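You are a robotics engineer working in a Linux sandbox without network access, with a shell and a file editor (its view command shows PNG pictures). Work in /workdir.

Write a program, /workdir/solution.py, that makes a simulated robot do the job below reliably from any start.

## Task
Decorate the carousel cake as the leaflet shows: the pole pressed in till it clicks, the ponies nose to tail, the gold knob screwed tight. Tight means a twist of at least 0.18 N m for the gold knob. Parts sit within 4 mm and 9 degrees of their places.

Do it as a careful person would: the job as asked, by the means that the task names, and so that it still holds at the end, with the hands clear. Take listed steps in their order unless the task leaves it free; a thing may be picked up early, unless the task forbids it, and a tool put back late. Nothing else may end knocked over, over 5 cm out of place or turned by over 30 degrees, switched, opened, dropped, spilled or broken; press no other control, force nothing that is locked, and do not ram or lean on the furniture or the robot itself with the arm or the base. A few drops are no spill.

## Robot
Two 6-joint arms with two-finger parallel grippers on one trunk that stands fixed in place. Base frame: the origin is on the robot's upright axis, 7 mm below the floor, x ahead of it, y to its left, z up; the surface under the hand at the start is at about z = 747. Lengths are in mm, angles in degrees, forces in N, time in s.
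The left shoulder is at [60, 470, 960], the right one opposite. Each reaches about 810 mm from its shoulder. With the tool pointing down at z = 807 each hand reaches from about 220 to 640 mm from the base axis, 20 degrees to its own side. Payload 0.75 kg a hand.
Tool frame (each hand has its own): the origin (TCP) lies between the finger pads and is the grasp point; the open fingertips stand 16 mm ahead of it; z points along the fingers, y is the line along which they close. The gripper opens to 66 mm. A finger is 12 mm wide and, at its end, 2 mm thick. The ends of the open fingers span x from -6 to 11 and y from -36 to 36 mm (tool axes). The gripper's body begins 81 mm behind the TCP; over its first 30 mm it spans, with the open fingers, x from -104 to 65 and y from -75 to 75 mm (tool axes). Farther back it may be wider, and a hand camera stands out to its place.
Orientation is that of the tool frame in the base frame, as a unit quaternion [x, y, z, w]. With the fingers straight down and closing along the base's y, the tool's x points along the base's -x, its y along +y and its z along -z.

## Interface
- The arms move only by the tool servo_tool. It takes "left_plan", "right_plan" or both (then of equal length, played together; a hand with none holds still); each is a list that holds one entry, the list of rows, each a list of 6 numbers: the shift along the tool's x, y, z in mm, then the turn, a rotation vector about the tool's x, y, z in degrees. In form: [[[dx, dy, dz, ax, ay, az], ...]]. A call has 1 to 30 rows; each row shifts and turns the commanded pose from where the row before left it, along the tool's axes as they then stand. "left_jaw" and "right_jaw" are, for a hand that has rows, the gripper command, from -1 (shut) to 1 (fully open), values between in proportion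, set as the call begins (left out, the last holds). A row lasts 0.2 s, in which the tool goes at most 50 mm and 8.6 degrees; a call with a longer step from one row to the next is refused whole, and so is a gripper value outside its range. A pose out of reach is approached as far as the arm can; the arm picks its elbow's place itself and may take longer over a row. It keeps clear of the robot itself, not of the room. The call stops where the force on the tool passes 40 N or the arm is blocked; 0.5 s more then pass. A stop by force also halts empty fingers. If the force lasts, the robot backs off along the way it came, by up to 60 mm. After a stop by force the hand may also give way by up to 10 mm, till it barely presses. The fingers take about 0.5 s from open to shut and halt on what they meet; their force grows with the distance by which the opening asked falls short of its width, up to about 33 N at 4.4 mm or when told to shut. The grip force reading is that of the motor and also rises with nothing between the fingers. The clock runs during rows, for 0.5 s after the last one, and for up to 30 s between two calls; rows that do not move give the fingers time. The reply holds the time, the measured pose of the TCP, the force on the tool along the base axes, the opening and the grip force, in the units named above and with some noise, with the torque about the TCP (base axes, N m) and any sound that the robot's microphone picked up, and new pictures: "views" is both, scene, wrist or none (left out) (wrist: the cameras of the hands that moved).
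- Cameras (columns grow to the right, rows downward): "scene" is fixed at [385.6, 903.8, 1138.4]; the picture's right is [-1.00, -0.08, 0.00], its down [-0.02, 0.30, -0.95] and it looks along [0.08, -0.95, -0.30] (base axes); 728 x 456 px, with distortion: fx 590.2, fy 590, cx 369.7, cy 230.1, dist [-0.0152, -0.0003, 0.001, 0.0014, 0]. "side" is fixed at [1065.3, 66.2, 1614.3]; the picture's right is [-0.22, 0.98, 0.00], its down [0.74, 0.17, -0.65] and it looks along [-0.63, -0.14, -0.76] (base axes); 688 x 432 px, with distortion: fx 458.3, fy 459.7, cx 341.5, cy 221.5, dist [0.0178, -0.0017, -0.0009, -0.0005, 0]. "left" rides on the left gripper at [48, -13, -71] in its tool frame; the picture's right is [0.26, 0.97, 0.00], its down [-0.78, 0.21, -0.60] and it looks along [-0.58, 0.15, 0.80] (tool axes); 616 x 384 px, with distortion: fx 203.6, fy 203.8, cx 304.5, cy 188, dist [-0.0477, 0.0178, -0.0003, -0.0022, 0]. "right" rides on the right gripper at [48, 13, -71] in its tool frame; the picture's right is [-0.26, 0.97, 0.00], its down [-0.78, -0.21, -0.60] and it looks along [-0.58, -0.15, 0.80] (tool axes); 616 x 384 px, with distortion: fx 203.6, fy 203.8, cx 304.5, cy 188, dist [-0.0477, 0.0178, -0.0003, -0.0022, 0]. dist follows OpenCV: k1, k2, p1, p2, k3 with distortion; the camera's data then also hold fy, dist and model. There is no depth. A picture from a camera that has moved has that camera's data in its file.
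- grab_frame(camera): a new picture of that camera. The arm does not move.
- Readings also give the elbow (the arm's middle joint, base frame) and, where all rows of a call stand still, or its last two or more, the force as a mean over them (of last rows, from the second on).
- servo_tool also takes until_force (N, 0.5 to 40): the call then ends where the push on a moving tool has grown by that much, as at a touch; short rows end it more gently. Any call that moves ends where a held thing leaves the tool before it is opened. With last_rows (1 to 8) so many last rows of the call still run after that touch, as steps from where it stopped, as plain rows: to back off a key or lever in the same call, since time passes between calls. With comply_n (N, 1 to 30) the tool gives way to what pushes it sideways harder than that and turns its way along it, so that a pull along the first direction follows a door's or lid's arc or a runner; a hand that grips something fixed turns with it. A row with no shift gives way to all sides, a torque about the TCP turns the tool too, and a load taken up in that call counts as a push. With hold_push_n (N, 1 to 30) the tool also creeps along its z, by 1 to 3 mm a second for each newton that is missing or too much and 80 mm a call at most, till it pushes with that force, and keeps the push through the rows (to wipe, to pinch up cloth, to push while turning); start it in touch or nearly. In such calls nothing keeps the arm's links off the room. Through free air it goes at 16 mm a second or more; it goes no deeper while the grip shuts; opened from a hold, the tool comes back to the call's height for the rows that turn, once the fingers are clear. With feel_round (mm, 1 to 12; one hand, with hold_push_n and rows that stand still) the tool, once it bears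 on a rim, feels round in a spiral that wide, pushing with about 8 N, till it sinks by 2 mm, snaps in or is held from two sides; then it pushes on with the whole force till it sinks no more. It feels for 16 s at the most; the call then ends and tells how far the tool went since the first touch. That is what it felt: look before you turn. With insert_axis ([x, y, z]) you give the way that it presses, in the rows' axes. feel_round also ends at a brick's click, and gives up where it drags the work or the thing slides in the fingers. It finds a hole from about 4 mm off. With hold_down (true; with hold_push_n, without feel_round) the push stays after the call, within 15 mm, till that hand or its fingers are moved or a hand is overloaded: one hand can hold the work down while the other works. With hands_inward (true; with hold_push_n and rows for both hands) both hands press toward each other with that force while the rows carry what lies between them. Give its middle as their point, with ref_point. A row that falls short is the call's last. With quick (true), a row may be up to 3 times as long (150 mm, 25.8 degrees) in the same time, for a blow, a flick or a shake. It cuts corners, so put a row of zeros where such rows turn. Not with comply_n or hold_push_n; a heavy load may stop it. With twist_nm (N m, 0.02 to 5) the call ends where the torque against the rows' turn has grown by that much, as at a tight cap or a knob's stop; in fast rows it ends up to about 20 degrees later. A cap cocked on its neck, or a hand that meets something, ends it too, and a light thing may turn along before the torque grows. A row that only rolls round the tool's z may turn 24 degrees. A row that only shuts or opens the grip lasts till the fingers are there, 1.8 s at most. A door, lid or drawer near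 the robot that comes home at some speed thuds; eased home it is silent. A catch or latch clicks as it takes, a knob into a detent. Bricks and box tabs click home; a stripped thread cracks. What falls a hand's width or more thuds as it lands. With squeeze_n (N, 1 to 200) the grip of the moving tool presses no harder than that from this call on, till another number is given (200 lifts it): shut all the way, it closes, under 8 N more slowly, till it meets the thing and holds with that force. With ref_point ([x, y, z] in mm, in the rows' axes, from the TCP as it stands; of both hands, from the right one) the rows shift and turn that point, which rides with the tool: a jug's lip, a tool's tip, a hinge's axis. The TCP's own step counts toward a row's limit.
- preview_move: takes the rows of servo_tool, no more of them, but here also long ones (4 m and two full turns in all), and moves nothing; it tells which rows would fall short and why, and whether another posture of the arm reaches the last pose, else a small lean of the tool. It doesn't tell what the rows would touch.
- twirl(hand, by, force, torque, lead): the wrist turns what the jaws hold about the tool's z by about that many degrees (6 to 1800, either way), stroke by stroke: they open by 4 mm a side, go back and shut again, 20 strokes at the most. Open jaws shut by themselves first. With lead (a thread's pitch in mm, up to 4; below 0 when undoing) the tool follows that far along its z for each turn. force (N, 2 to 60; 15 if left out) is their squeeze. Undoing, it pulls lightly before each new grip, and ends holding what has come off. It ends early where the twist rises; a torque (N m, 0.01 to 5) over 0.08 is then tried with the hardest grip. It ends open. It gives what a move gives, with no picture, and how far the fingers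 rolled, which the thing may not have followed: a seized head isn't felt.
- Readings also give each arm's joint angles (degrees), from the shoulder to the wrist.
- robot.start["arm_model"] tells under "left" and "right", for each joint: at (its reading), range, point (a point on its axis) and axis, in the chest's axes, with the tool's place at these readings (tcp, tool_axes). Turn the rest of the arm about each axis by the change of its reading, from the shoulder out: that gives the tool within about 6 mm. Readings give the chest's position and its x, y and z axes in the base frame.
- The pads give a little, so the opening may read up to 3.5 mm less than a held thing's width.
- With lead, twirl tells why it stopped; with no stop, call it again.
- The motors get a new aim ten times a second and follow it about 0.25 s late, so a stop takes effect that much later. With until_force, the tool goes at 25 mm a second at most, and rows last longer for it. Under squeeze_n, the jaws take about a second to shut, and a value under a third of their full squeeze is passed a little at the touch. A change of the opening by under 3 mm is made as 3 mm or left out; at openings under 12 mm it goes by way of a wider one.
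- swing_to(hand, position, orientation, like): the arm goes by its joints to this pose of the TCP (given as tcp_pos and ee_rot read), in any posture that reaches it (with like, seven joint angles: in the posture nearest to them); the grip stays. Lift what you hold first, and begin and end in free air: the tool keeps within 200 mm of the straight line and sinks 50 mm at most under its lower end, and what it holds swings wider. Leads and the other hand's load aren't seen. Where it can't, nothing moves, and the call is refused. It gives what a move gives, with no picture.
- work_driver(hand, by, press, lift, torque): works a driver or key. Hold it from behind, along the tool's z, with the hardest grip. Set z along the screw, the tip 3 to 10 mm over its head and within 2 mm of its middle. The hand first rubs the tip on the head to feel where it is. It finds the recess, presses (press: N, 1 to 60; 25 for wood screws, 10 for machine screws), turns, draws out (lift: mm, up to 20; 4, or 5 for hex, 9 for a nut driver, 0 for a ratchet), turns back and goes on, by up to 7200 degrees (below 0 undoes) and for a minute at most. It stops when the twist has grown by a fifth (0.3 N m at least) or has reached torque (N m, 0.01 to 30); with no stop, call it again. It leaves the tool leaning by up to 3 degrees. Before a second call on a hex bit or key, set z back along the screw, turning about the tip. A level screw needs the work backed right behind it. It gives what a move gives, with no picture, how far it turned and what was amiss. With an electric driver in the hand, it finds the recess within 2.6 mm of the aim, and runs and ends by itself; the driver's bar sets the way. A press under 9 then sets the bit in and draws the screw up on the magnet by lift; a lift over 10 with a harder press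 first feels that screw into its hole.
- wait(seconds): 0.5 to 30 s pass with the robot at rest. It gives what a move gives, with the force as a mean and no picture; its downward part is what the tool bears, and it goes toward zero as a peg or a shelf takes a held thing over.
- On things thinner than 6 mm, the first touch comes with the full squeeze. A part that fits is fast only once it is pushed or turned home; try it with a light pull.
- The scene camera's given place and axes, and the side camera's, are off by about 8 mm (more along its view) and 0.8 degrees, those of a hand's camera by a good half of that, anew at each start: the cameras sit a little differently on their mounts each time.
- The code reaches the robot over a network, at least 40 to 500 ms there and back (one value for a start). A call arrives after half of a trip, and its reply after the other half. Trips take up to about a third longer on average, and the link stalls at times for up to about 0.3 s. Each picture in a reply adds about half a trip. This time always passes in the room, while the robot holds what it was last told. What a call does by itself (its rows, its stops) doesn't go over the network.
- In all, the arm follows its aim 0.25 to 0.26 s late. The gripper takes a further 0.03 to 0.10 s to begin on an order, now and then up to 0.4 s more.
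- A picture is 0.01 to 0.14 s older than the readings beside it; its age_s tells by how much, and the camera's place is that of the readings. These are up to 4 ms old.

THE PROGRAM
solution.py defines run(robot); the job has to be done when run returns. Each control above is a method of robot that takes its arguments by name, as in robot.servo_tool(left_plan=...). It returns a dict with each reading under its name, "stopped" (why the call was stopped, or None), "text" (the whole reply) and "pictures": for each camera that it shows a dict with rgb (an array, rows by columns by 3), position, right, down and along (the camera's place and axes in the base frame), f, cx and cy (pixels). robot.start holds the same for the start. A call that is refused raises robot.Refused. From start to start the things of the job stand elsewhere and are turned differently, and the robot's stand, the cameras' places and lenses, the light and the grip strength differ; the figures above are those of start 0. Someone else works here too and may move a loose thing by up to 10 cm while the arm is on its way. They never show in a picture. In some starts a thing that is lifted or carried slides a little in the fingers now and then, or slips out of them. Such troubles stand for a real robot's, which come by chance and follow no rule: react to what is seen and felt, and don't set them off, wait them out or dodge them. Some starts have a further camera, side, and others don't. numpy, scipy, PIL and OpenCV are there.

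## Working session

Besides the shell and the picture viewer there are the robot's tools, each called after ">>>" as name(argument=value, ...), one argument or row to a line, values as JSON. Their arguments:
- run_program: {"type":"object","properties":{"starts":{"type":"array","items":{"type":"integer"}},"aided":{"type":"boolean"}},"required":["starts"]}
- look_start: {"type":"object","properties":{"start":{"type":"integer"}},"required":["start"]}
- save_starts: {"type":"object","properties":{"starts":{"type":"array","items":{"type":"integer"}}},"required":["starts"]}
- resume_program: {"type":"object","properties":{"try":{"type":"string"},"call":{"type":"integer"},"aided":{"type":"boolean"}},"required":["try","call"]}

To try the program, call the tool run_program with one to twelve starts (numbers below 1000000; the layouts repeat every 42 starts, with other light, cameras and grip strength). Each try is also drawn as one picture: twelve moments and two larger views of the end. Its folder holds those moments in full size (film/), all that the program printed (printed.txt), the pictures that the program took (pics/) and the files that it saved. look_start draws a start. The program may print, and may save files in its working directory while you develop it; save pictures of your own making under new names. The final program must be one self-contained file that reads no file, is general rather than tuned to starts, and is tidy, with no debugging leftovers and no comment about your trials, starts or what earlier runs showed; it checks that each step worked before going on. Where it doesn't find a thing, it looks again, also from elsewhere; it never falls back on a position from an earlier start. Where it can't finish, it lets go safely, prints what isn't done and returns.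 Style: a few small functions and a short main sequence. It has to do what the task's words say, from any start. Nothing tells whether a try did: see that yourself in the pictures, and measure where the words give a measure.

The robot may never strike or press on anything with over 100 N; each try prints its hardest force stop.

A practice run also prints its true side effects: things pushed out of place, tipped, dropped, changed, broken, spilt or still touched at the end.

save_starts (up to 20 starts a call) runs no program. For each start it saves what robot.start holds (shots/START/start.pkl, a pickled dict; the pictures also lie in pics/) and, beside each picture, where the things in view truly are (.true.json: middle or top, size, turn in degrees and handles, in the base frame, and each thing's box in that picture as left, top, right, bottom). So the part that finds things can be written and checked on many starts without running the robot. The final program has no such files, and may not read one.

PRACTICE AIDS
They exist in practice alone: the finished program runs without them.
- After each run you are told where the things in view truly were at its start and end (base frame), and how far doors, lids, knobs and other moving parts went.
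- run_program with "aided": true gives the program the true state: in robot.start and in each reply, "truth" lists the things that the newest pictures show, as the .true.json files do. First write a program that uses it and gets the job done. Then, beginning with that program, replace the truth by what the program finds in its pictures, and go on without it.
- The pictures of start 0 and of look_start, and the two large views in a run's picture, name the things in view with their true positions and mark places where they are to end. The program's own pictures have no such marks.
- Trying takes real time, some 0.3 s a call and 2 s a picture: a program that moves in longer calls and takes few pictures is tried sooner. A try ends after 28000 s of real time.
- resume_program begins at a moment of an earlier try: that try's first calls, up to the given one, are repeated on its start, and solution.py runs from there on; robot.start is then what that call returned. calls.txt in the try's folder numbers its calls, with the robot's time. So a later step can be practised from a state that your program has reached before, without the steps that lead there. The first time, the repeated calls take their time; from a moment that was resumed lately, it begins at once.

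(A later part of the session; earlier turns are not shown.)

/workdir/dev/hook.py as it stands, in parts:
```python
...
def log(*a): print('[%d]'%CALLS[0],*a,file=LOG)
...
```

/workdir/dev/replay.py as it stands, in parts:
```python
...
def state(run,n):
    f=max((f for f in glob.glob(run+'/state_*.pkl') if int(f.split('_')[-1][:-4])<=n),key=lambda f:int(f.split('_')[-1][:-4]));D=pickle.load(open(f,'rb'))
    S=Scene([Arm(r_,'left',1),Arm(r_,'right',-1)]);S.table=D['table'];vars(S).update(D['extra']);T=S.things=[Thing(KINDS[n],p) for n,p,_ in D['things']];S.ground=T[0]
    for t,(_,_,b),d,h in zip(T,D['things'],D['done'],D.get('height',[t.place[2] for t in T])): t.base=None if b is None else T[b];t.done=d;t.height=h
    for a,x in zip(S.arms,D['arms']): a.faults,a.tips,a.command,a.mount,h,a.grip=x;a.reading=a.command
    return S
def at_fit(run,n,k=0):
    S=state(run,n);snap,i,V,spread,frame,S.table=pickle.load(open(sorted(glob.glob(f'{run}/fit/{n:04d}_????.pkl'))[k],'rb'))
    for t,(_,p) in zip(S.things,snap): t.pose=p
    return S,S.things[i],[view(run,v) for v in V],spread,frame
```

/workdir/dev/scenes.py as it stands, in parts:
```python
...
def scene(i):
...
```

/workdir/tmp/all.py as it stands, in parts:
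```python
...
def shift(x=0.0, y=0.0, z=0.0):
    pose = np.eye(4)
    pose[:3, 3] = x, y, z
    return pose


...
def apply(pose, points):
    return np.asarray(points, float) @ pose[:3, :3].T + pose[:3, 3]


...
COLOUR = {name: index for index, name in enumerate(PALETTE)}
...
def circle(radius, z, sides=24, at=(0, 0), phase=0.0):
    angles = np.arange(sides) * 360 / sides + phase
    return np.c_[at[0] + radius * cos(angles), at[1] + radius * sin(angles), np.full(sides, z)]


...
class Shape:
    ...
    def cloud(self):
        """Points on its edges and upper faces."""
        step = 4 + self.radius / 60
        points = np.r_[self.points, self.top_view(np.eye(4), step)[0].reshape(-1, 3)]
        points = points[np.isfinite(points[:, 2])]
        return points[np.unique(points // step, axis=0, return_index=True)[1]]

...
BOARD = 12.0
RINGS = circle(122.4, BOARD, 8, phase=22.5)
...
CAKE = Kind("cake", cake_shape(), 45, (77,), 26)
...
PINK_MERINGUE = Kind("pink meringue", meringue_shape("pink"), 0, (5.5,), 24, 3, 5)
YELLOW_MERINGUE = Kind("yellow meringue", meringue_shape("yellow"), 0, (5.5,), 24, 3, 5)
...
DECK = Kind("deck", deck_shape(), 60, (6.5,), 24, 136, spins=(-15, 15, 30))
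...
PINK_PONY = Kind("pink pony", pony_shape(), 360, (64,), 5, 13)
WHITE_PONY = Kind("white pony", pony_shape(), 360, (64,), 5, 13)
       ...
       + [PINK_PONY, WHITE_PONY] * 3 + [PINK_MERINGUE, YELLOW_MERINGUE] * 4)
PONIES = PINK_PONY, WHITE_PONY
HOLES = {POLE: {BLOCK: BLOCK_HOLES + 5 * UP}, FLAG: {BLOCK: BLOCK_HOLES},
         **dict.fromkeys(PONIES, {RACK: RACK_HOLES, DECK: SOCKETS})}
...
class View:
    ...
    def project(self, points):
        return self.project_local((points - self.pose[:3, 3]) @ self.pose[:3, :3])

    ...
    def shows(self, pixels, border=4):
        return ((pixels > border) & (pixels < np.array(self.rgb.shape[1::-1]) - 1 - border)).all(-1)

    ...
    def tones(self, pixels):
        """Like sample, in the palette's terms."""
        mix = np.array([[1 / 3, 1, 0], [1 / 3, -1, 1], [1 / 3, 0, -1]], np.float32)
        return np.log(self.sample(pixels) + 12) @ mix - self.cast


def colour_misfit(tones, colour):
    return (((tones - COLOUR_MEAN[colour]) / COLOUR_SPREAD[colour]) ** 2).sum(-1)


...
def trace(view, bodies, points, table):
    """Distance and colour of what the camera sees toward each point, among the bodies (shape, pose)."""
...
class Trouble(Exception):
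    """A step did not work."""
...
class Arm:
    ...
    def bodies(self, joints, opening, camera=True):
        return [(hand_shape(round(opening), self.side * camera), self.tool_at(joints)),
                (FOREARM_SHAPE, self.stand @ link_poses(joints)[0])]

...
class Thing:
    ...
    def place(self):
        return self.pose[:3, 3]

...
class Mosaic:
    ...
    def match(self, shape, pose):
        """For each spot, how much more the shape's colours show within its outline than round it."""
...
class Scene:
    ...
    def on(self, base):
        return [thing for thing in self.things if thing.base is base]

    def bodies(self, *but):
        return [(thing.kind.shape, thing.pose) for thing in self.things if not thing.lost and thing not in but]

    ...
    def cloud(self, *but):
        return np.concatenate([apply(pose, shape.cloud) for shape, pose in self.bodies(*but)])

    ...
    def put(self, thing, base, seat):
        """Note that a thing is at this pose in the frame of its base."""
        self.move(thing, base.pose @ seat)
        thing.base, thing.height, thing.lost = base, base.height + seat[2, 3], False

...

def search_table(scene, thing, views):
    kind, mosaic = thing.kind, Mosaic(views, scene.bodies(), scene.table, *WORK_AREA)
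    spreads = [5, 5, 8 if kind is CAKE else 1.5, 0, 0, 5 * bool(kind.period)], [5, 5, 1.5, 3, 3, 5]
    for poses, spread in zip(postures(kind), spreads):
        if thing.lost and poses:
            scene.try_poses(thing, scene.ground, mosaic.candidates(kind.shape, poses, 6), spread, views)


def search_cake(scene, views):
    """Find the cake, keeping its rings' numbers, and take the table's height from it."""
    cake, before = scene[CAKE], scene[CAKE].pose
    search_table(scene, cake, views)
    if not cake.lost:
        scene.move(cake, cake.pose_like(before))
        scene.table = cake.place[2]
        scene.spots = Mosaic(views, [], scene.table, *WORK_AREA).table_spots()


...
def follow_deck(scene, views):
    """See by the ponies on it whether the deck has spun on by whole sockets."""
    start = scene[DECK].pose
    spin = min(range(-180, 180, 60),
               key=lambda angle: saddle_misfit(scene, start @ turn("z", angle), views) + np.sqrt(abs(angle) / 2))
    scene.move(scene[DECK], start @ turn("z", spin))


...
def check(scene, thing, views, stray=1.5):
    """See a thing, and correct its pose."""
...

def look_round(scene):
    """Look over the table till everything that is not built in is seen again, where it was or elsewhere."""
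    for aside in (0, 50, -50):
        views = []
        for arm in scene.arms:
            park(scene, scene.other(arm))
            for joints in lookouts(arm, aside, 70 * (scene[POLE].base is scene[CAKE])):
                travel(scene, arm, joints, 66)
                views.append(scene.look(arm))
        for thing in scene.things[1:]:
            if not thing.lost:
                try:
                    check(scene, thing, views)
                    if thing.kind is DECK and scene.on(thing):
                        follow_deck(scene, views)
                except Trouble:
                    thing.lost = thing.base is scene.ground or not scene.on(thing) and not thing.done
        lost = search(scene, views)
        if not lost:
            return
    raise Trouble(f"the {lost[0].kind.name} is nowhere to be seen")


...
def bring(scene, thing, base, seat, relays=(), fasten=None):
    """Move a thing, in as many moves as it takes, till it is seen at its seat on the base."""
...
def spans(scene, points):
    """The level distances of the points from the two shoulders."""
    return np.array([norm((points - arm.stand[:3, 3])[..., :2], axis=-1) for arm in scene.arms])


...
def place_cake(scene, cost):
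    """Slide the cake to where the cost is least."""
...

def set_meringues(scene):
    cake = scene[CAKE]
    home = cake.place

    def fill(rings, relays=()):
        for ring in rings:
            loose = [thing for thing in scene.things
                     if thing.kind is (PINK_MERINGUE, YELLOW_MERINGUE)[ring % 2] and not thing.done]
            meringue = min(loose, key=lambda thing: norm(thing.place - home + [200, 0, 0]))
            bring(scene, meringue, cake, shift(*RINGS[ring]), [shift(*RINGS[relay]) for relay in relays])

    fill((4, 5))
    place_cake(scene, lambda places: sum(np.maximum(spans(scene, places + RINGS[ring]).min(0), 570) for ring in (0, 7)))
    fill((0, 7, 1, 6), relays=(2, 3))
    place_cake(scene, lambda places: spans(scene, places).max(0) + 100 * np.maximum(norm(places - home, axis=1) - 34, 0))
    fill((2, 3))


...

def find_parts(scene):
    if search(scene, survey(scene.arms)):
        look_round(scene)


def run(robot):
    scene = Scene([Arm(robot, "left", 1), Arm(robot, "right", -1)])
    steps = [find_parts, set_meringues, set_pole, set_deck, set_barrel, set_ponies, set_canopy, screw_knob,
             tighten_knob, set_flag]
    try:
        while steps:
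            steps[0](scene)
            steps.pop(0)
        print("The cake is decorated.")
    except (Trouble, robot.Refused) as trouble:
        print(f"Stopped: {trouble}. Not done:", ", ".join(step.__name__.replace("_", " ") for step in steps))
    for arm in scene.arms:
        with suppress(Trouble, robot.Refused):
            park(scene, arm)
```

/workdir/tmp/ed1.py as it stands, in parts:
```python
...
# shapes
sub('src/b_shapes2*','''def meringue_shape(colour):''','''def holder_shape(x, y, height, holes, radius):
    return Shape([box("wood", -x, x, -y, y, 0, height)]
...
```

```bash
cd /workdir && cat > tmp/e1.py <<'E'
import sys;sys.path.insert(0,'.')
from dev.ed import sub
sub('src/f_*','''def search_cake(scene, views):''','''def presence(scene, meringue, places, views):
    """For each place on the board, the share of the sights of it that show the meringue's colour."""
    colours = [meringue.kind.shape.colours[0], COLOUR["board"], COLOUR["ring"], COLOUR["table"]]
    points, votes, count = places[:, None] + circle(4, 10, 5), 1, 2
    for view in views:
        pixels, behind = view.project(points), trace(view, scene.bodies(meringue), points.reshape(-1, 3), scene.table)[1]
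        clear = view.shows(pixels) & np.isin(behind, colours[1:]).reshape(len(places), -1)
        nearest = np.argmin([colour_misfit(view.tones(pixels), colour) for colour in colours], axis=0)
        votes, count = votes + (clear & (nearest == 0)).sum(1), count + clear.sum(1)
    return votes / count


def search_board(scene, meringue, views):
    cake, seats = scene[CAKE], np.concatenate([circle(radius, BOARD, 180) for radius in range(110, 140, 4)])
    shares = presence(scene, meringue, apply(cake.pose, seats), views)
    if shares.max() > 0.7:
        near = norm(seats - seats[shares.argmax()], axis=1) < 20
        scene.put(meringue, cake, shift(*np.average(seats, axis=0, weights=near * shares ** 4)))


def search_cake(scene, views):''')
sub('src/f_*','''            search_table(scene, thing, views)
    return [thing''','''            search_table(scene, thing, views)
        if thing.lost and thing.kind in MERINGUES and not scene[CAKE].lost:
            search_board(scene, thing, views)
    return [thing''')
sub('src/b_shapes2*','''PONIES = PINK_PONY, WHITE_PONY
''','''PONIES, MERINGUES = (PINK_PONY, WHITE_PONY), (PINK_MERINGUE, YELLOW_MERINGUE)
''')
sub('src/i_*','''def look_round(scene):''','''def is_missing(scene, thing, views):
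    """Correct a thing's pose from views from high up. True if it is loose and no longer there."""
    if thing.kind in MERINGUES and thing.base.kind is CAKE:
        return not thing.base.lost and presence(scene, thing, thing.place[None], views)[0] < 0.2
    try:
        check(scene, thing, views)
    except Trouble:
        return thing.base is scene.ground or not scene.on(thing) and not thing.done
    if thing.kind is DECK and scene.on(thing):
        follow_deck(scene, views)
    return False


def look_round(scene):''')
sub('src/i_*','''            if not thing.lost:
                try:
                    check(scene, thing, views)
                    if thing.kind is DECK and scene.on(thing):
                        follow_deck(scene, views)
                except Trouble:
                    thing.lost = thing.base is scene.ground or not scene.on(thing) and not thing.done
''','''            if not thing.lost and is_missing(scene, thing, views):
                thing.lost, thing.done = True, False
''')
sub('src/j_*','''def set_meringues(scene):
    cake = scene[CAKE]
    home = cake.place

    def fill(rings, relays=()):
        for ring in rings:
            loose = [thing for thing in scene.things
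                     if thing.kind is (PINK_MERINGUE, YELLOW_MERINGUE)[ring % 2] and not thing.done]
            meringue = min(loose, key=lambda thing: norm(thing.place - home + [200, 0, 0]))
            bring(scene, meringue, cake, shift(*RINGS[ring]), [shift(*RINGS[relay]) for relay in relays])

    fill((4, 5))
    place_cake(scene, lambda places: sum(np.maximum(spans(scene, places + RINGS[ring]).min(0), 570) for ring in (0, 7)))
    fill((0, 7, 1, 6), relays=(2, 3))
    place_cake(scene, lambda places: spans(scene, places).max(0) + 100 * np.maximum(norm(places - home, axis=1) - 34, 0))
    fill((2, 3))
''','''def empty_rings(scene, rings=range(8)):
    cake = scene[CAKE]
    return [ring for ring in rings if not any(thing.done and norm(thing.place - apply(cake.pose, RINGS[ring])) < 20
                                              for thing in scene.on(cake))]


def fill_rings(scene, rings=range(8), relays=()):
    """Fill those of the rings that are empty. Meringues may change hands in the relay rings."""
    cake, relays = scene[CAKE], [shift(*RINGS[ring]) for ring in empty_rings(scene, relays)]
    for ring in empty_rings(scene, rings):
        loose = [thing for thing in scene.things if thing.kind is MERINGUES[ring % 2] and not thing.done]
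        meringue = min(loose, key=lambda thing: norm(thing.place - cake.place + [200, 0, 0]))
        bring(scene, meringue, cake, shift(*RINGS[ring]), relays)


def set_meringues(scene):
    """Fill the rings. For the far ones the cake is drawn nearer, and then pushed back."""
    home = scene[CAKE].place

    def out_of_reach(places):
        return sum(np.maximum(spans(scene, places + RINGS[ring]).min(0), 570) for ring in (0, 7))

    def out_of_place(places):
        return spans(scene, places).max(0) + 100 * np.maximum(norm(places - home, axis=1) - 34, 0)

    for _ in range(3):
        fill_rings(scene, (4, 5))
        place_cake(scene, out_of_reach)
        fill_rings(scene, (0, 7, 1, 6), relays=(2, 3))
        place_cake(scene, out_of_place)
        fill_rings(scene, (2, 3))
        look_round(scene)
        if not empty_rings(scene):
            return
    raise Trouble("the meringues do not stay in their rings")
''')
sub('src/j_*','''def find_parts(scene):''','''def recheck_meringues(scene):
    look_round(scene)
    fill_rings(scene)


def find_parts(scene):''')
sub('src/j_*','''             tighten_knob, set_flag]''','''             tighten_knob, set_flag, recheck_meringues]''')
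E
python tmp/e1.py; grep -n "SURVEY =" -A2 src/*; cat dev/lib.py; cat dev/hook.py; ./lg '048*start56*' 325 420 'zzz' | cut -c1-150 | grep -v "aim\|settle" | head -50
```

```text
src/e_calibrate.py:6:SURVEY = [(250, 80, 1020, 0, 3), (330, 180, 1000, -35, 25), (410, 140, 1000, -40, 4), (470, 210, 1010, -105, 10),
src/e_calibrate.py-7-          (480, 320, 1000, 0, -8), (400, 240, 1010, 70, 12), (520, 480, 1000, -10, -5), (470, 560, 1000, -80, 25),
src/e_calibrate.py-8-          (330, 330, 1040, -40, 48), (250, 380, 1010, 5, 3)]
import glob,pickle,sys,time
exec(compile(''.join(open(f).read() for f in sorted(glob.glob('/workdir/src/*.py'))),'/workdir/tmp/all.py','exec'))
open('/workdir/tmp/all.py','w').write(''.join(open(f).read() for f in sorted(glob.glob('/workdir/src/*.py'))))
np.set_printoptions(precision=2,suppress=True,linewidth=170)
from dev.plot import sheet,panel
def overlay(view,bodies,table,size=400,others=[],centre=None,half=None,label=''):
    O=[(Outline(view,s,p,others+[b for b in bodies if b[1] is not p],table),p) for s,p in bodies];O=[(o,p) for o,p in O if len(o.points)]
    px=np.concatenate([o.pixels(p) for o,p in O]) if O else np.array([[100,0],[500,384.]])
    c=(px.min(0)+px.max(0))/2 if centre is None else view.project(np.array(centre,float));half=half or np.ptp(px,axis=0).max()/2+8;s=size/2/half
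    im=cv2.warpAffine(view.rgb[...,::-1],np.array([[-s,0,size/2+s*c[0]],[0,-s,size/2+s*c[1]]]),(size,size),flags=cv2.INTER_CUBIC)
    for o,p in O:
        off,cl,_=o.measure(p,2)
        for a,ok in zip(o.pixels(p),(cl>.15)&(abs(off)<1.3)): cv2.circle(im,tuple(((size/2-s*(a-c))*4).round().astype(int)),4,(0,255,0) if ok else (255,0,255),-1,cv2.LINE_AA,2)
    cv2.putText(im,label,(3,14),0,.45,(0,0,0),3);cv2.putText(im,label,(3,14),0,.45,(0,255,255));return im


import pickle,time,os,sys
np.set_printoptions(precision=2,suppress=True,linewidth=200)
LOG=open('log.txt','w',buffering=1);T0=time.time();CALLS=[0];PANELS=[]
KINDS={k.name:k for k in list(globals().values()) if isinstance(k,Kind)}
_SW=swivel;_RUN=run;SEEN=[];TRUE=[[]];DY=[0]
def truth(p,d):
    for x in TRUE[0]:
        if norm(np.array(x['centre'])[:2]-p[:2])<d: log('    TRUTH',x['name'],np.array(x['centre']),x['yaw'],x['tilt'])
def log(*a): print('[%d]'%CALLS[0],*a,file=LOG)
class Proxy:
    def __init__(s,robot): s.r=robot;s.start=robot.start;s.Refused=robot.Refused
    def __getattr__(s,name):
        def call(**kw):
            r=getattr(s.r,name)(**kw);CALLS[0]+=1
            extra={k:v for k,v in r.items() if k not in s.start and 'mean force' not in k and 'allow a turn' not in k and k not in('taken','truth')}
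            if extra or r['stopped']: log('REPLY',name,extra,r['stopped'])
            if r.get('truth'):
                TRUE[0]=r['truth'];y=[int(x['yaw']) for x in r['truth'] if 'deck' in x['name'] and 830<x['centre'][2]<872]
                if y and abs(wrap(y[0]-DY[0]))>2: log('DECK truly',y[0]);DY[0]=y[0]
            return r
        return call
def save_state(scene,**more):
    T=scene.things;ix=lambda t:None if t is None else T.index(t)
    pickle.dump(dict(calls=CALLS[0],table=scene.table,things=[(t.kind.name,t.pose,ix(t.base)) for t in T],done=[t.done for t in T],height=[t.height for t in T],more=more,extra={k:v for k,v in vars(scene).items() if k not in('arms','things','table','views','ground')},arms=[(a.faults,a.tips,a.command,a.mount,ix(a.held),a.grip) for a in scene.arms]),open(f'state_{CALLS[0]}.pkl','wb'));log('STATE saved','%.0fs'%(time.time()-T0))
def load_state(robot,f):
    D=pickle.load(open(f,'rb'));st=dict(robot.r.wait(seconds=.5));st['pictures']=pickle.load(open('/workdir/shots/0/start.pkl','rb'))['pictures'];robot.start=st
    scene=Scene([Arm(robot,'left',1),Arm(robot,'right',-1)]);scene.table=D['table'];CALLS[0]=D['calls']+1;vars(scene).update(D['extra'])
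    T=scene.things=[Thing(KINDS[n],p) for n,p,_ in D['things']]
    for t,(_,_,b) in zip(T,D['things']): t.base=None if b is None else T[b]
    for a,x in zip(scene.arms,D['arms']): a.faults,a.tips,a.command,a.mount,h,a.grip=x;a.command=a.command+a.reading*(a.command[2]<10);a.held=None if h is None else T[h]
    for t,d in zip(T,D.get('done',[])): t.done=d
    for t,d in zip(T,D.get('height',[t.place[2] for t in T])): t.height=d
    scene.ground=T[0];return scene
def overlay(view,body,others,table,label,size=300):
    s,p=body;o=Outline(view,s,p,others,table);px=view.project(apply(p,s.points));px=np.clip(px,0,view.rgb.shape[1::-1])
    c=(px.min(0)+px.max(0))/2;half=np.ptp(px,axis=0).max()/2+14;k=size/2/half
    im=cv2.warpAffine(view.rgb[...,::-1],np.array([[-k,0,size/2+k*c[0]],[0,-k,size/2+k*c[1]]]),(size,size),flags=cv2.INTER_CUBIC)
    if len(o.points):
        off,cl,_=o.measure(p,2)
        for a,ok in zip(o.pixels(p),(cl>.15)&(abs(off)<1.3)): cv2.circle(im,tuple(((size/2-k*(a-c))*4).round().astype(int)),3,(0,255,0) if ok else (255,0,255),-1,cv2.LINE_AA,2)
    cv2.putText(im,label,(3,14),0,.45,(0,0,0),3);cv2.putText(im,label,(3,14),0,.45,(0,255,255));return im
def _locate(self,thing,views,spread,frame=None):
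    before=thing.pose;others=self.bodies(thing);snap=[(t.kind.name,t.pose) for t in self.things];SEEN.clear();ok=_L(self,thing,views,spread,frame);pose,seen=thing.pose if ok else LAST[0][0],max(SEEN)
    log('  locate',thing.kind.name,len(views),'seen %.2f'%seen,'' if ok else 'FAILED','d',(pose-before)[:3,3],'dtilt %.1f'%tilt_of(inv(before)@pose),'at',pose[:3,3],'tilt %.1f yaw %.1f'%(tilt_of(pose),yaw_of(pose)))
    os.makedirs('fit',exist_ok=True);n=f'fit/{CALLS[0]:04d}_{len(os.listdir("fit")):04d}'
    for k,v in enumerate(views[:2]*(len(views)<4)): cv2.imwrite(f'{n}_{k}.jpg',overlay(v,(thing.kind.shape,pose),others,self.table,'%d %s %.2f'%(CALLS[0],thing.kind.name,seen)))
    pickle.dump((snap,self.things.index(thing),[getattr(v,'n',None) for v in views],spread,frame,self.table),open(n+'.pkl','wb'))
    return ok
_L=Scene.locate;Scene.locate=_locate;LAST=[0];_F=fit_shape
def fit_shape(*a): LAST[0]=_F(*a);SEEN.append(LAST[0][1]);return LAST[0]
_K=Scene.look
def _look(self,arm):
    v=_K(self,arm);v.n=CALLS[0];os.makedirs('view',exist_ok=True);o=self.other(arm)
    cv2.imwrite(f'view/{v.n:04d}.png',v.rgb[::-1,::-1,::-1]);pickle.dump((v.focus,v.centre,v.lens,v.pose,[p for _,p in v.blockers],arm.opening,o.opening,o.side),open(f'view/{v.n:04d}.pkl','wb'));return v
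Scene.look=_look

def wrap_fn(name,after):
    f=globals()[name]
    def g(*a,**k):
        r=f(*a,**k);after(r,*a,**k);return r
    g.__name__=name;globals()[name]=g
wrap_fn('best_moves',lambda r,S,t,st,g:log('PLAN',t.kind.name,len(st),'cost %.1f'%r[0],r[1][0].name,'lean %.0f h %.0f'%(180-tilt_of(r[1][1]),apply(r[1][1],PAD)[2]),'from',t.place.round(),'to',r[1][2].kind.name,r[1][3][:3,3].round(),'turn %.0f'%yaw_of(inv(t.pose)@r[1][3])))
wrap_fn('bring',lambda r,S,t,b,s,*a,**k:(log('DONE',t.kind.name,to_row(inv(b.pose@s)@t.pose)),save_state(S)))
wrap_fn('slide_cake',lambda r,S,*a:(log('CAKE at',S[CAKE].place),save_state(S)))
wrap_fn('grasp',lambda r,a,t:log('  grasp opening',a.opening))
wrap_fn('move',lambda r,S,a,t,g,b,p,f:log('  moved',t.kind.name,to_row(inv(p)@t.pose)))
def _settle(self,goal,tol,point=(0,0,0)):
    c=CALLS[0];IN[0]=1;_S(self,goal,tol,point);IN[0]=0;log('  settle',tol,'calls',CALLS[0]-c,'err',apply(self.tool,point)-apply(goal,point))
_S=Arm.settle;Arm.settle=_settle;IN=[0]
def _glide(self,goal,*a,**k):
    _G(self,goal,*a,**k);p=self.grip[:3,3] if self.held else PAD
    if not IN[0]: log('  glide',k,'err',apply(self.tool,p)-apply(goal,p),'F',self.reply[self.name+'_force'],'open',self.opening)
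_G=Arm.glide;Arm.glide=_glide
def _try(self,thing,*a):
    SEEN.clear();r=_BF(self,thing,*a)
    if SEEN: log('FOUND' if thing.lost else '  follow',thing.kind.name,np.sort(SEEN)[::-1][:2],*(('none',) if r is None else (r[:3,3],'tilt %.1f yaw %.1f'%(tilt_of(r),yaw_of(r)))))
    return r
_BF=Scene.best_fit;Scene.best_fit=_try
def _trouble(self,msg): log('TROUBLE',msg);Exception.__init__(self,msg)
Trouble.__init__=_trouble
wrap_fn('find_parts',lambda r,S:save_state(S))
wrap_fn('look_round',lambda r,S:save_state(S))
wrap_fn('screw_knob',lambda r,S:save_state(S));wrap_fn('tighten_knob',lambda r,S:save_state(S))
wrap_fn('follow_deck',lambda r,S,v:log('  deck yaw %.1f'%yaw_of(S[DECK].pose)))
wrap_fn('longest_stroke',lambda r,*a:log('STROKE',r[0].name,'lean %.0f'%(180-tilt_of(r[1])),r[2]))
wrap_fn('turn_knob',lambda r,S,*a:log('  stroke',a[0].__name__,r))
def pony_errors():
    g=lambda n:[t for t in TRUE[0] if n in t['name']];E={}
    for d in g('deck'):
        for t in g('pony'):
            r=np.subtract(t['centre'],d['centre']);a=atan2(r[1],r[0]);k=a-wrap(a-d['yaw'],60);E[round((k-d['yaw'])/60)%6]='%.0f'%wrap(t['yaw']-k-90)
    return ','.join(E.get(k,'.') for k in range(6))
wrap_fn('canopy_turn',lambda r,S,a:log('  canopy turned %.1f'%r,pony_errors()))
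def swivel(arm,pose,angle,*a,**o):
    p=arm.tool@arm.grip;_SW(arm,pose,angle,*a,**o);log('  swivel %.0f of %.0f'%(yaw_of(inv(p)@arm.tool@arm.grip),angle),'T',arm.reply[arm.name+'_wrist_torque'][2],arm.opening)
def run(robot):
    import resource
    try: _RUN(Proxy(robot))
    finally: pickle.dump(TRUE[0],open('truth_end.pkl','wb'));log('END %.0fs cpu %.0f mem %d'%(time.time()-T0,time.process_time(),resource.getrusage(0).ru_maxrss/1000))
[334] locate cake 1 seen 0.7 d [-0.3 -0.0 -0.8] dtilt 0.0 at [344.9 -103.6 741.3] tilt 0.0 yaw -5.3
[340] glide {} err [-7.5 -0.0 -3.7] F [-9.9, -7.6, 1.5] open 38.2
[341] glide {} err [-9.6 1.6 -2.9] F [-13.5, -8.3, 2.2] open 36.4
[342] glide {} err [-4.6 1.8 -2.7] F [-15.0, -9.8, 0.9] open 36.4
[343] glide {} err [-1.6 -0.0 -1.8] F [-9.7, -5.8, 3.0] open 36.7
[344] glide {} err [-0.5 0.4 -0.5] F [-16.7, -12.4, 0.2] open 36.4
[345] glide {} err [6.4 0.2 2.3] F [10.6, 11.6, -2.1] open 38.9
[347] glide {} err [4. -3.8 -0.7] F [-1.0, -0.3, -5.3] open 38.9
[348] glide {} err [-0.0 -1.5 -0.2] F [-11.5, -10.9, -5.2] open 38.9
[349] locate cake 1 seen 0.8 d [-0.1 0.4 0.3] dtilt 0.0 at [434.8 -73.1 741.6] tilt 0.0 yaw -4.7
[349] CAKE at [434.8 -73.1 741.6]
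[349] PLAN pink meringue 2 cost 54.4 right lean 42 h 13 from [290. -503. 741.] to cake [397. 43. 754.] turn 93
[349] PLAN pink meringue 5 cost 7.5 right lean 14 h 12 from [290. -503. 741.] to robot's plinth [254. 8. 742.] turn -105
[352] locate pink meringue 1 seen 0.9 d [-1.6 -0.4 0.1] dtilt 0.0 at [288.8 -503.3 741.7] tilt 0.0 yaw -0.0
[357] grasp opening 22.0
[358] glide {} err [-1.5 -0.0 -0.5] F [-1.3, 0.2, -6.2] open 22.0
[363] locate pink meringue 1 seen 0.8 d [0.3 1.6 -0.7] dtilt 2.0 at [254.7 9.6 750.7] tilt 2.0 yaw -105.2
[368] glide {'push': 0.5} err [-0.0 0. -0.0] F [-2.0, -3.8, 2.4] open 22.0
[370] glide {} err [-0.2 2.1 -0.7] F [4.0, 9.1, -5.8] open 34.2
[371] locate pink meringue 1 seen 0.8 d [0.0 -0.3 -0.0] dtilt 0.0 at [254.0 7.7 742.1] tilt 0.0 yaw -105.0
[371] moved pink meringue [0.2 0.1 -0.0 -0. 0. 0.]
[371] PLAN pink meringue 2 cost 4.3 left lean 21 h 12 from [254. 8. 742.] to cake [397. 43. 754.] turn 70
[374] locate pink meringue 1 seen 0.9 d [0.4 1.1 -0.3] dtilt 0.0 at [254.5 8.8 741.8] tilt 0.0 yaw -105.0
[379] grasp opening 22.3
[380] glide {} err [0.3 0.4 -1.4] F [2.1, -3.1, -5.5] open 22.3
[383] locate pink meringue 1 seen 0.8 d [0.1 -0.3 -0.7] dtilt 2.0 at [396.7 43.4 767.7] tilt 1.6 yaw -34.7
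[383] locate cake 1 seen 0.6 d [0.5 0.0 -1.0] dtilt 0.0 at [435.3 -73.1 741.1] tilt 0.0 yaw -4.6
[387] glide {'push': 0.5} err [0.3 0.7 0.4] F [-5.8, 6.7, 5.4] open 22.3
[389] glide {} err [-0.1 -1.3 -1.4] F [7.4, -8.4, -5.0] open 34.6
[390] locate cake 1 seen 0.6 d [-0.3 -0.3 -1.0] dtilt 0.0 at [435.0 -73.4 741.1] tilt 0.0 yaw -4.7
[390] locate pink meringue 1 seen 0.8 d [-0.1 1.0 -0.1] dtilt 0.9 at [397.4 44.1 754.0] tilt 0.9 yaw -34.7
[390] moved pink meringue [-0.4 0.6 0.3 -0.5 -0.7 0.0]
[390] DONE pink meringue [-0.1 1.0 0.9 -0.7 -0.6 -30.]
[390] PLAN yellow meringue 2 cost 4.3 right lean 21 h 12 from [561. -298. 743.] to cake [326. -18. 753.] turn -87
[393] locate yellow meringue 1 seen 0.9 d [-0.6 -0.7 -0.1] dtilt 0.0 at [560.3 -299.0 742.7] tilt 0.0 yaw 0.0
[398] grasp opening 23.0
[399] glide {} err [-1.0 0.3 -1.9] F [0.0, 0.3, -5.4] open 23.0
[403] locate yellow meringue 1 seen 0.8 d [-0.5 -0.2 -0.3] dtilt 1.6 at [328.2 -17.3 768.4] tilt 2.0 yaw -87.2
[403] locate cake 1 seen 0.7 d [0.0 -0.3 -0.6] dtilt 0.0 at [435.0 -73.8 741.6] tilt 0.0 yaw -4.6
[411] glide {'push': 0.5} err [-0.7 1.0 1.7] F [-4.2, -5.9, 2.7] open 23.0
[412] glide {'push': 1.5} err [-0.6 0.9 0.6] F [-2.6, -5.6, 3.9] open 23.0
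[414] glide {} err [3.0 -1.4 0.7] F [2.8, 1.8, -5.5] open 34.2
[415] locate cake 1 seen 0.7 d [-0.4 -0.0 -0.3] dtilt 0.0 at [434.5 -73.8 741.8] tilt 0.0 yaw -4.5
[415] locate yellow meringue 1 seen 0.8 d [-0.0 0.5 -0.0] dtilt 0.4 at [325.5 -17.6 754.1] tilt 0.4 yaw -87.0
[415] moved yellow meringue [0.0 -0.6 0.9 0.1 -0.3 0.1]
[415] DONE yellow meringue [-0.1 0.5 0.3 -0.1 -0.4 -82.5]
[415] PLAN pole 2 cost 3.4 left lean 49 h 44 from [486. 323. 750.] to cake [435. -74. 810.] turn 88
[418] locate pole 1 seen 0.7 d [-0.7 -1.9 0.9] dtilt 0.3 at [484.9 321.2 750.9] tilt 0.5 yaw 4.6
```

```bash
cd /workdir && cat > tmp/occ4.py <<'E'
import sys,re;sys.path.insert(0,'.')
from dev.replay import *
P=[];FP=[]
for run in sorted(glob.glob('runs/04[2578]*')):
    for l in open(run+'/log.txt'):
        m=re.match(r'\[(\d+)\]\s+locate cake (\d\d) ',l)
        if not m: continue
        n=int(m[1]);_,_,V,_,_=at_fit(run,n);S=state(run,n)
        for t in S.on(S[CAKE]):
            if t.kind in MERINGUES:
                p=presence(S,t,t.place[None],V)[0];P.append(p)
                if p<.2:
                    t.lost=True;t0=time.time();search_table(S,t,V);a=t.lost
                    if t.lost: search_board(S,t,V)
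                    print(run,n,t.kind.name,'%.2f'%p,a,t.lost,t.place,'%.1fs'%(time.time()-t0))
        if n%3==0:
          for k in MERINGUES:
            t=Thing(k,np.eye(4),lost=True);seats=np.concatenate([circle(r,BOARD,180) for r in range(110,140,4)])
            FP.append((presence(S,t,apply(S[CAKE].pose,seats),V).max(),k.name[0],run[5:],n))
print(np.sort(P)[:12],len(P));print([(round(f[0],2),)+f[1:] for f in sorted(FP)[-6:]],len(FP))
E
python tmp/occ4.py
```

```text
runs/048_start56 483 pink meringue 0.02 False False [567.49 -90.46 753.01] 1.7s
runs/048_start59 575 pink meringue 0.03 False False [613.6  -12.05 740.52] 1.8s
[0.02 0.03 0.53 0.6  0.6  0.67 0.7  0.76 0.84 0.85 0.87 0.88] 353
[(np.float64(0.86), 'y', '045_start47', 309), (np.float64(0.86), 'y', '048_start56', 483), (np.float64(0.89), 'y', '045_start43', 123), (np.float64(0.89), 'y', '048_start60', 807), (np.float64(0.91), 'y', '045_start47', 579), (np.float64(0.92), 'y', '048_start57', 171)] 52
```

```bash
cd /workdir && python - <<'E'
import sys;sys.path.insert(0,'.')
from dev.ed import sub
sub('src/f_*','''    shares = presence(scene, meringue, apply(cake.pose, seats), views)
''','''    seats = seats[KDTree(scene.cloud(cake)).query(apply(cake.pose, seats))[0] > 14]
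    shares = presence(scene, meringue, apply(cake.pose, seats), views)
''')
E
cat > tmp/occ4.py <<'E'
import sys,re;sys.path.insert(0,'.')
from dev.replay import *
P=[];FP=[];TP=[]
_p=L.presence
def pr(*a): r=_p(*a);P.append(r.max());return r
L.presence=pr
for run in sorted(glob.glob('runs/04[2578]*')):
    for l in open(run+'/log.txt'):
        m=re.match(r'\[(\d+)\]\s+locate cake (\d\d) ',l)
        if not m: continue
        n=int(m[1]);_,_,V,_,_=at_fit(run,n);S=state(run,n)
        for k in MERINGUES:
            t=Thing(k,np.eye(4),lost=True);search_board(S,t,V);FP.append((round(float(P[-1]),2),k.name[0],run[5:],n,t.place.round().tolist()))
        for t in [t for t in S.on(S[CAKE]) if t.kind in MERINGUES][n%8:][:1]:
            p=t.pose;t.lost=True;search_board(S,t,V);TP.append((P[-1],norm(t.place-p[:3,3])))
print(*sorted(FP)[-6:],len(FP),sep='\n');print(np.percentile(TP,[0,5,50,95,100],axis=0).T,len(TP))
E
python tmp/occ4.py
```

```text
(0.3, 'y', '047_start8408', 338, [0.0, 0.0, 0.0])
(0.31, 'y', '047_start21011', 133, [0.0, 0.0, 0.0])
(0.33, 'y', '045_start47', 309, [0.0, 0.0, 0.0])
(0.34, 'y', '045_start47', 241, [0.0, 0.0, 0.0])
(0.55, 'y', '045_start47', 121, [0.0, 0.0, 0.0])
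(0.97, 'p', '048_start56', 483, [567.0, -91.0, 755.0])
158
[[0.75 0.95 0.97 0.98 0.98]
 [0.32 0.59 1.2  2.6  3.55]] 48
```

```bash
cd /workdir && python - <<'E'
import sys;sys.path.insert(0,'.')
from dev.ed import sub
sub('src/f_*','''        if thing.lost and thing.kind is not CAKE:
            search_table(scene, thing, views)
        if thing.lost and thing.kind in MERINGUES and not scene[CAKE].lost:
            search_board(scene, thing, views)
''','''        if thing.lost and thing.kind in MERINGUES and not scene[CAKE].lost:
            search_board(scene, thing, views)
        if thing.lost and thing.kind is not CAKE:
            search_table(scene, thing, views)
''')
sub('src/i_*','''    if thing.kind in MERINGUES and thing.base.kind is CAKE:
        return not thing.base.lost and presence(scene, thing, thing.place[None], views)[0] < 0.2''','''    if thing.kind in MERINGUES and thing.done:
        return not thing.base.lost and presence(scene, thing, thing.place[None], views)[0] < 0.35''')
E
./build.sh dev/hook.py; cat build.sh
```

```text
1787 solution.py
#!/bin/bash
# build.sh [extra files]: solution.py = src/*.py + extras
cd /workdir; cat $(LC_ALL=C ls src/*.py) "$@" > solution.py; python -m py_compile solution.py && wc -l solution.py
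```

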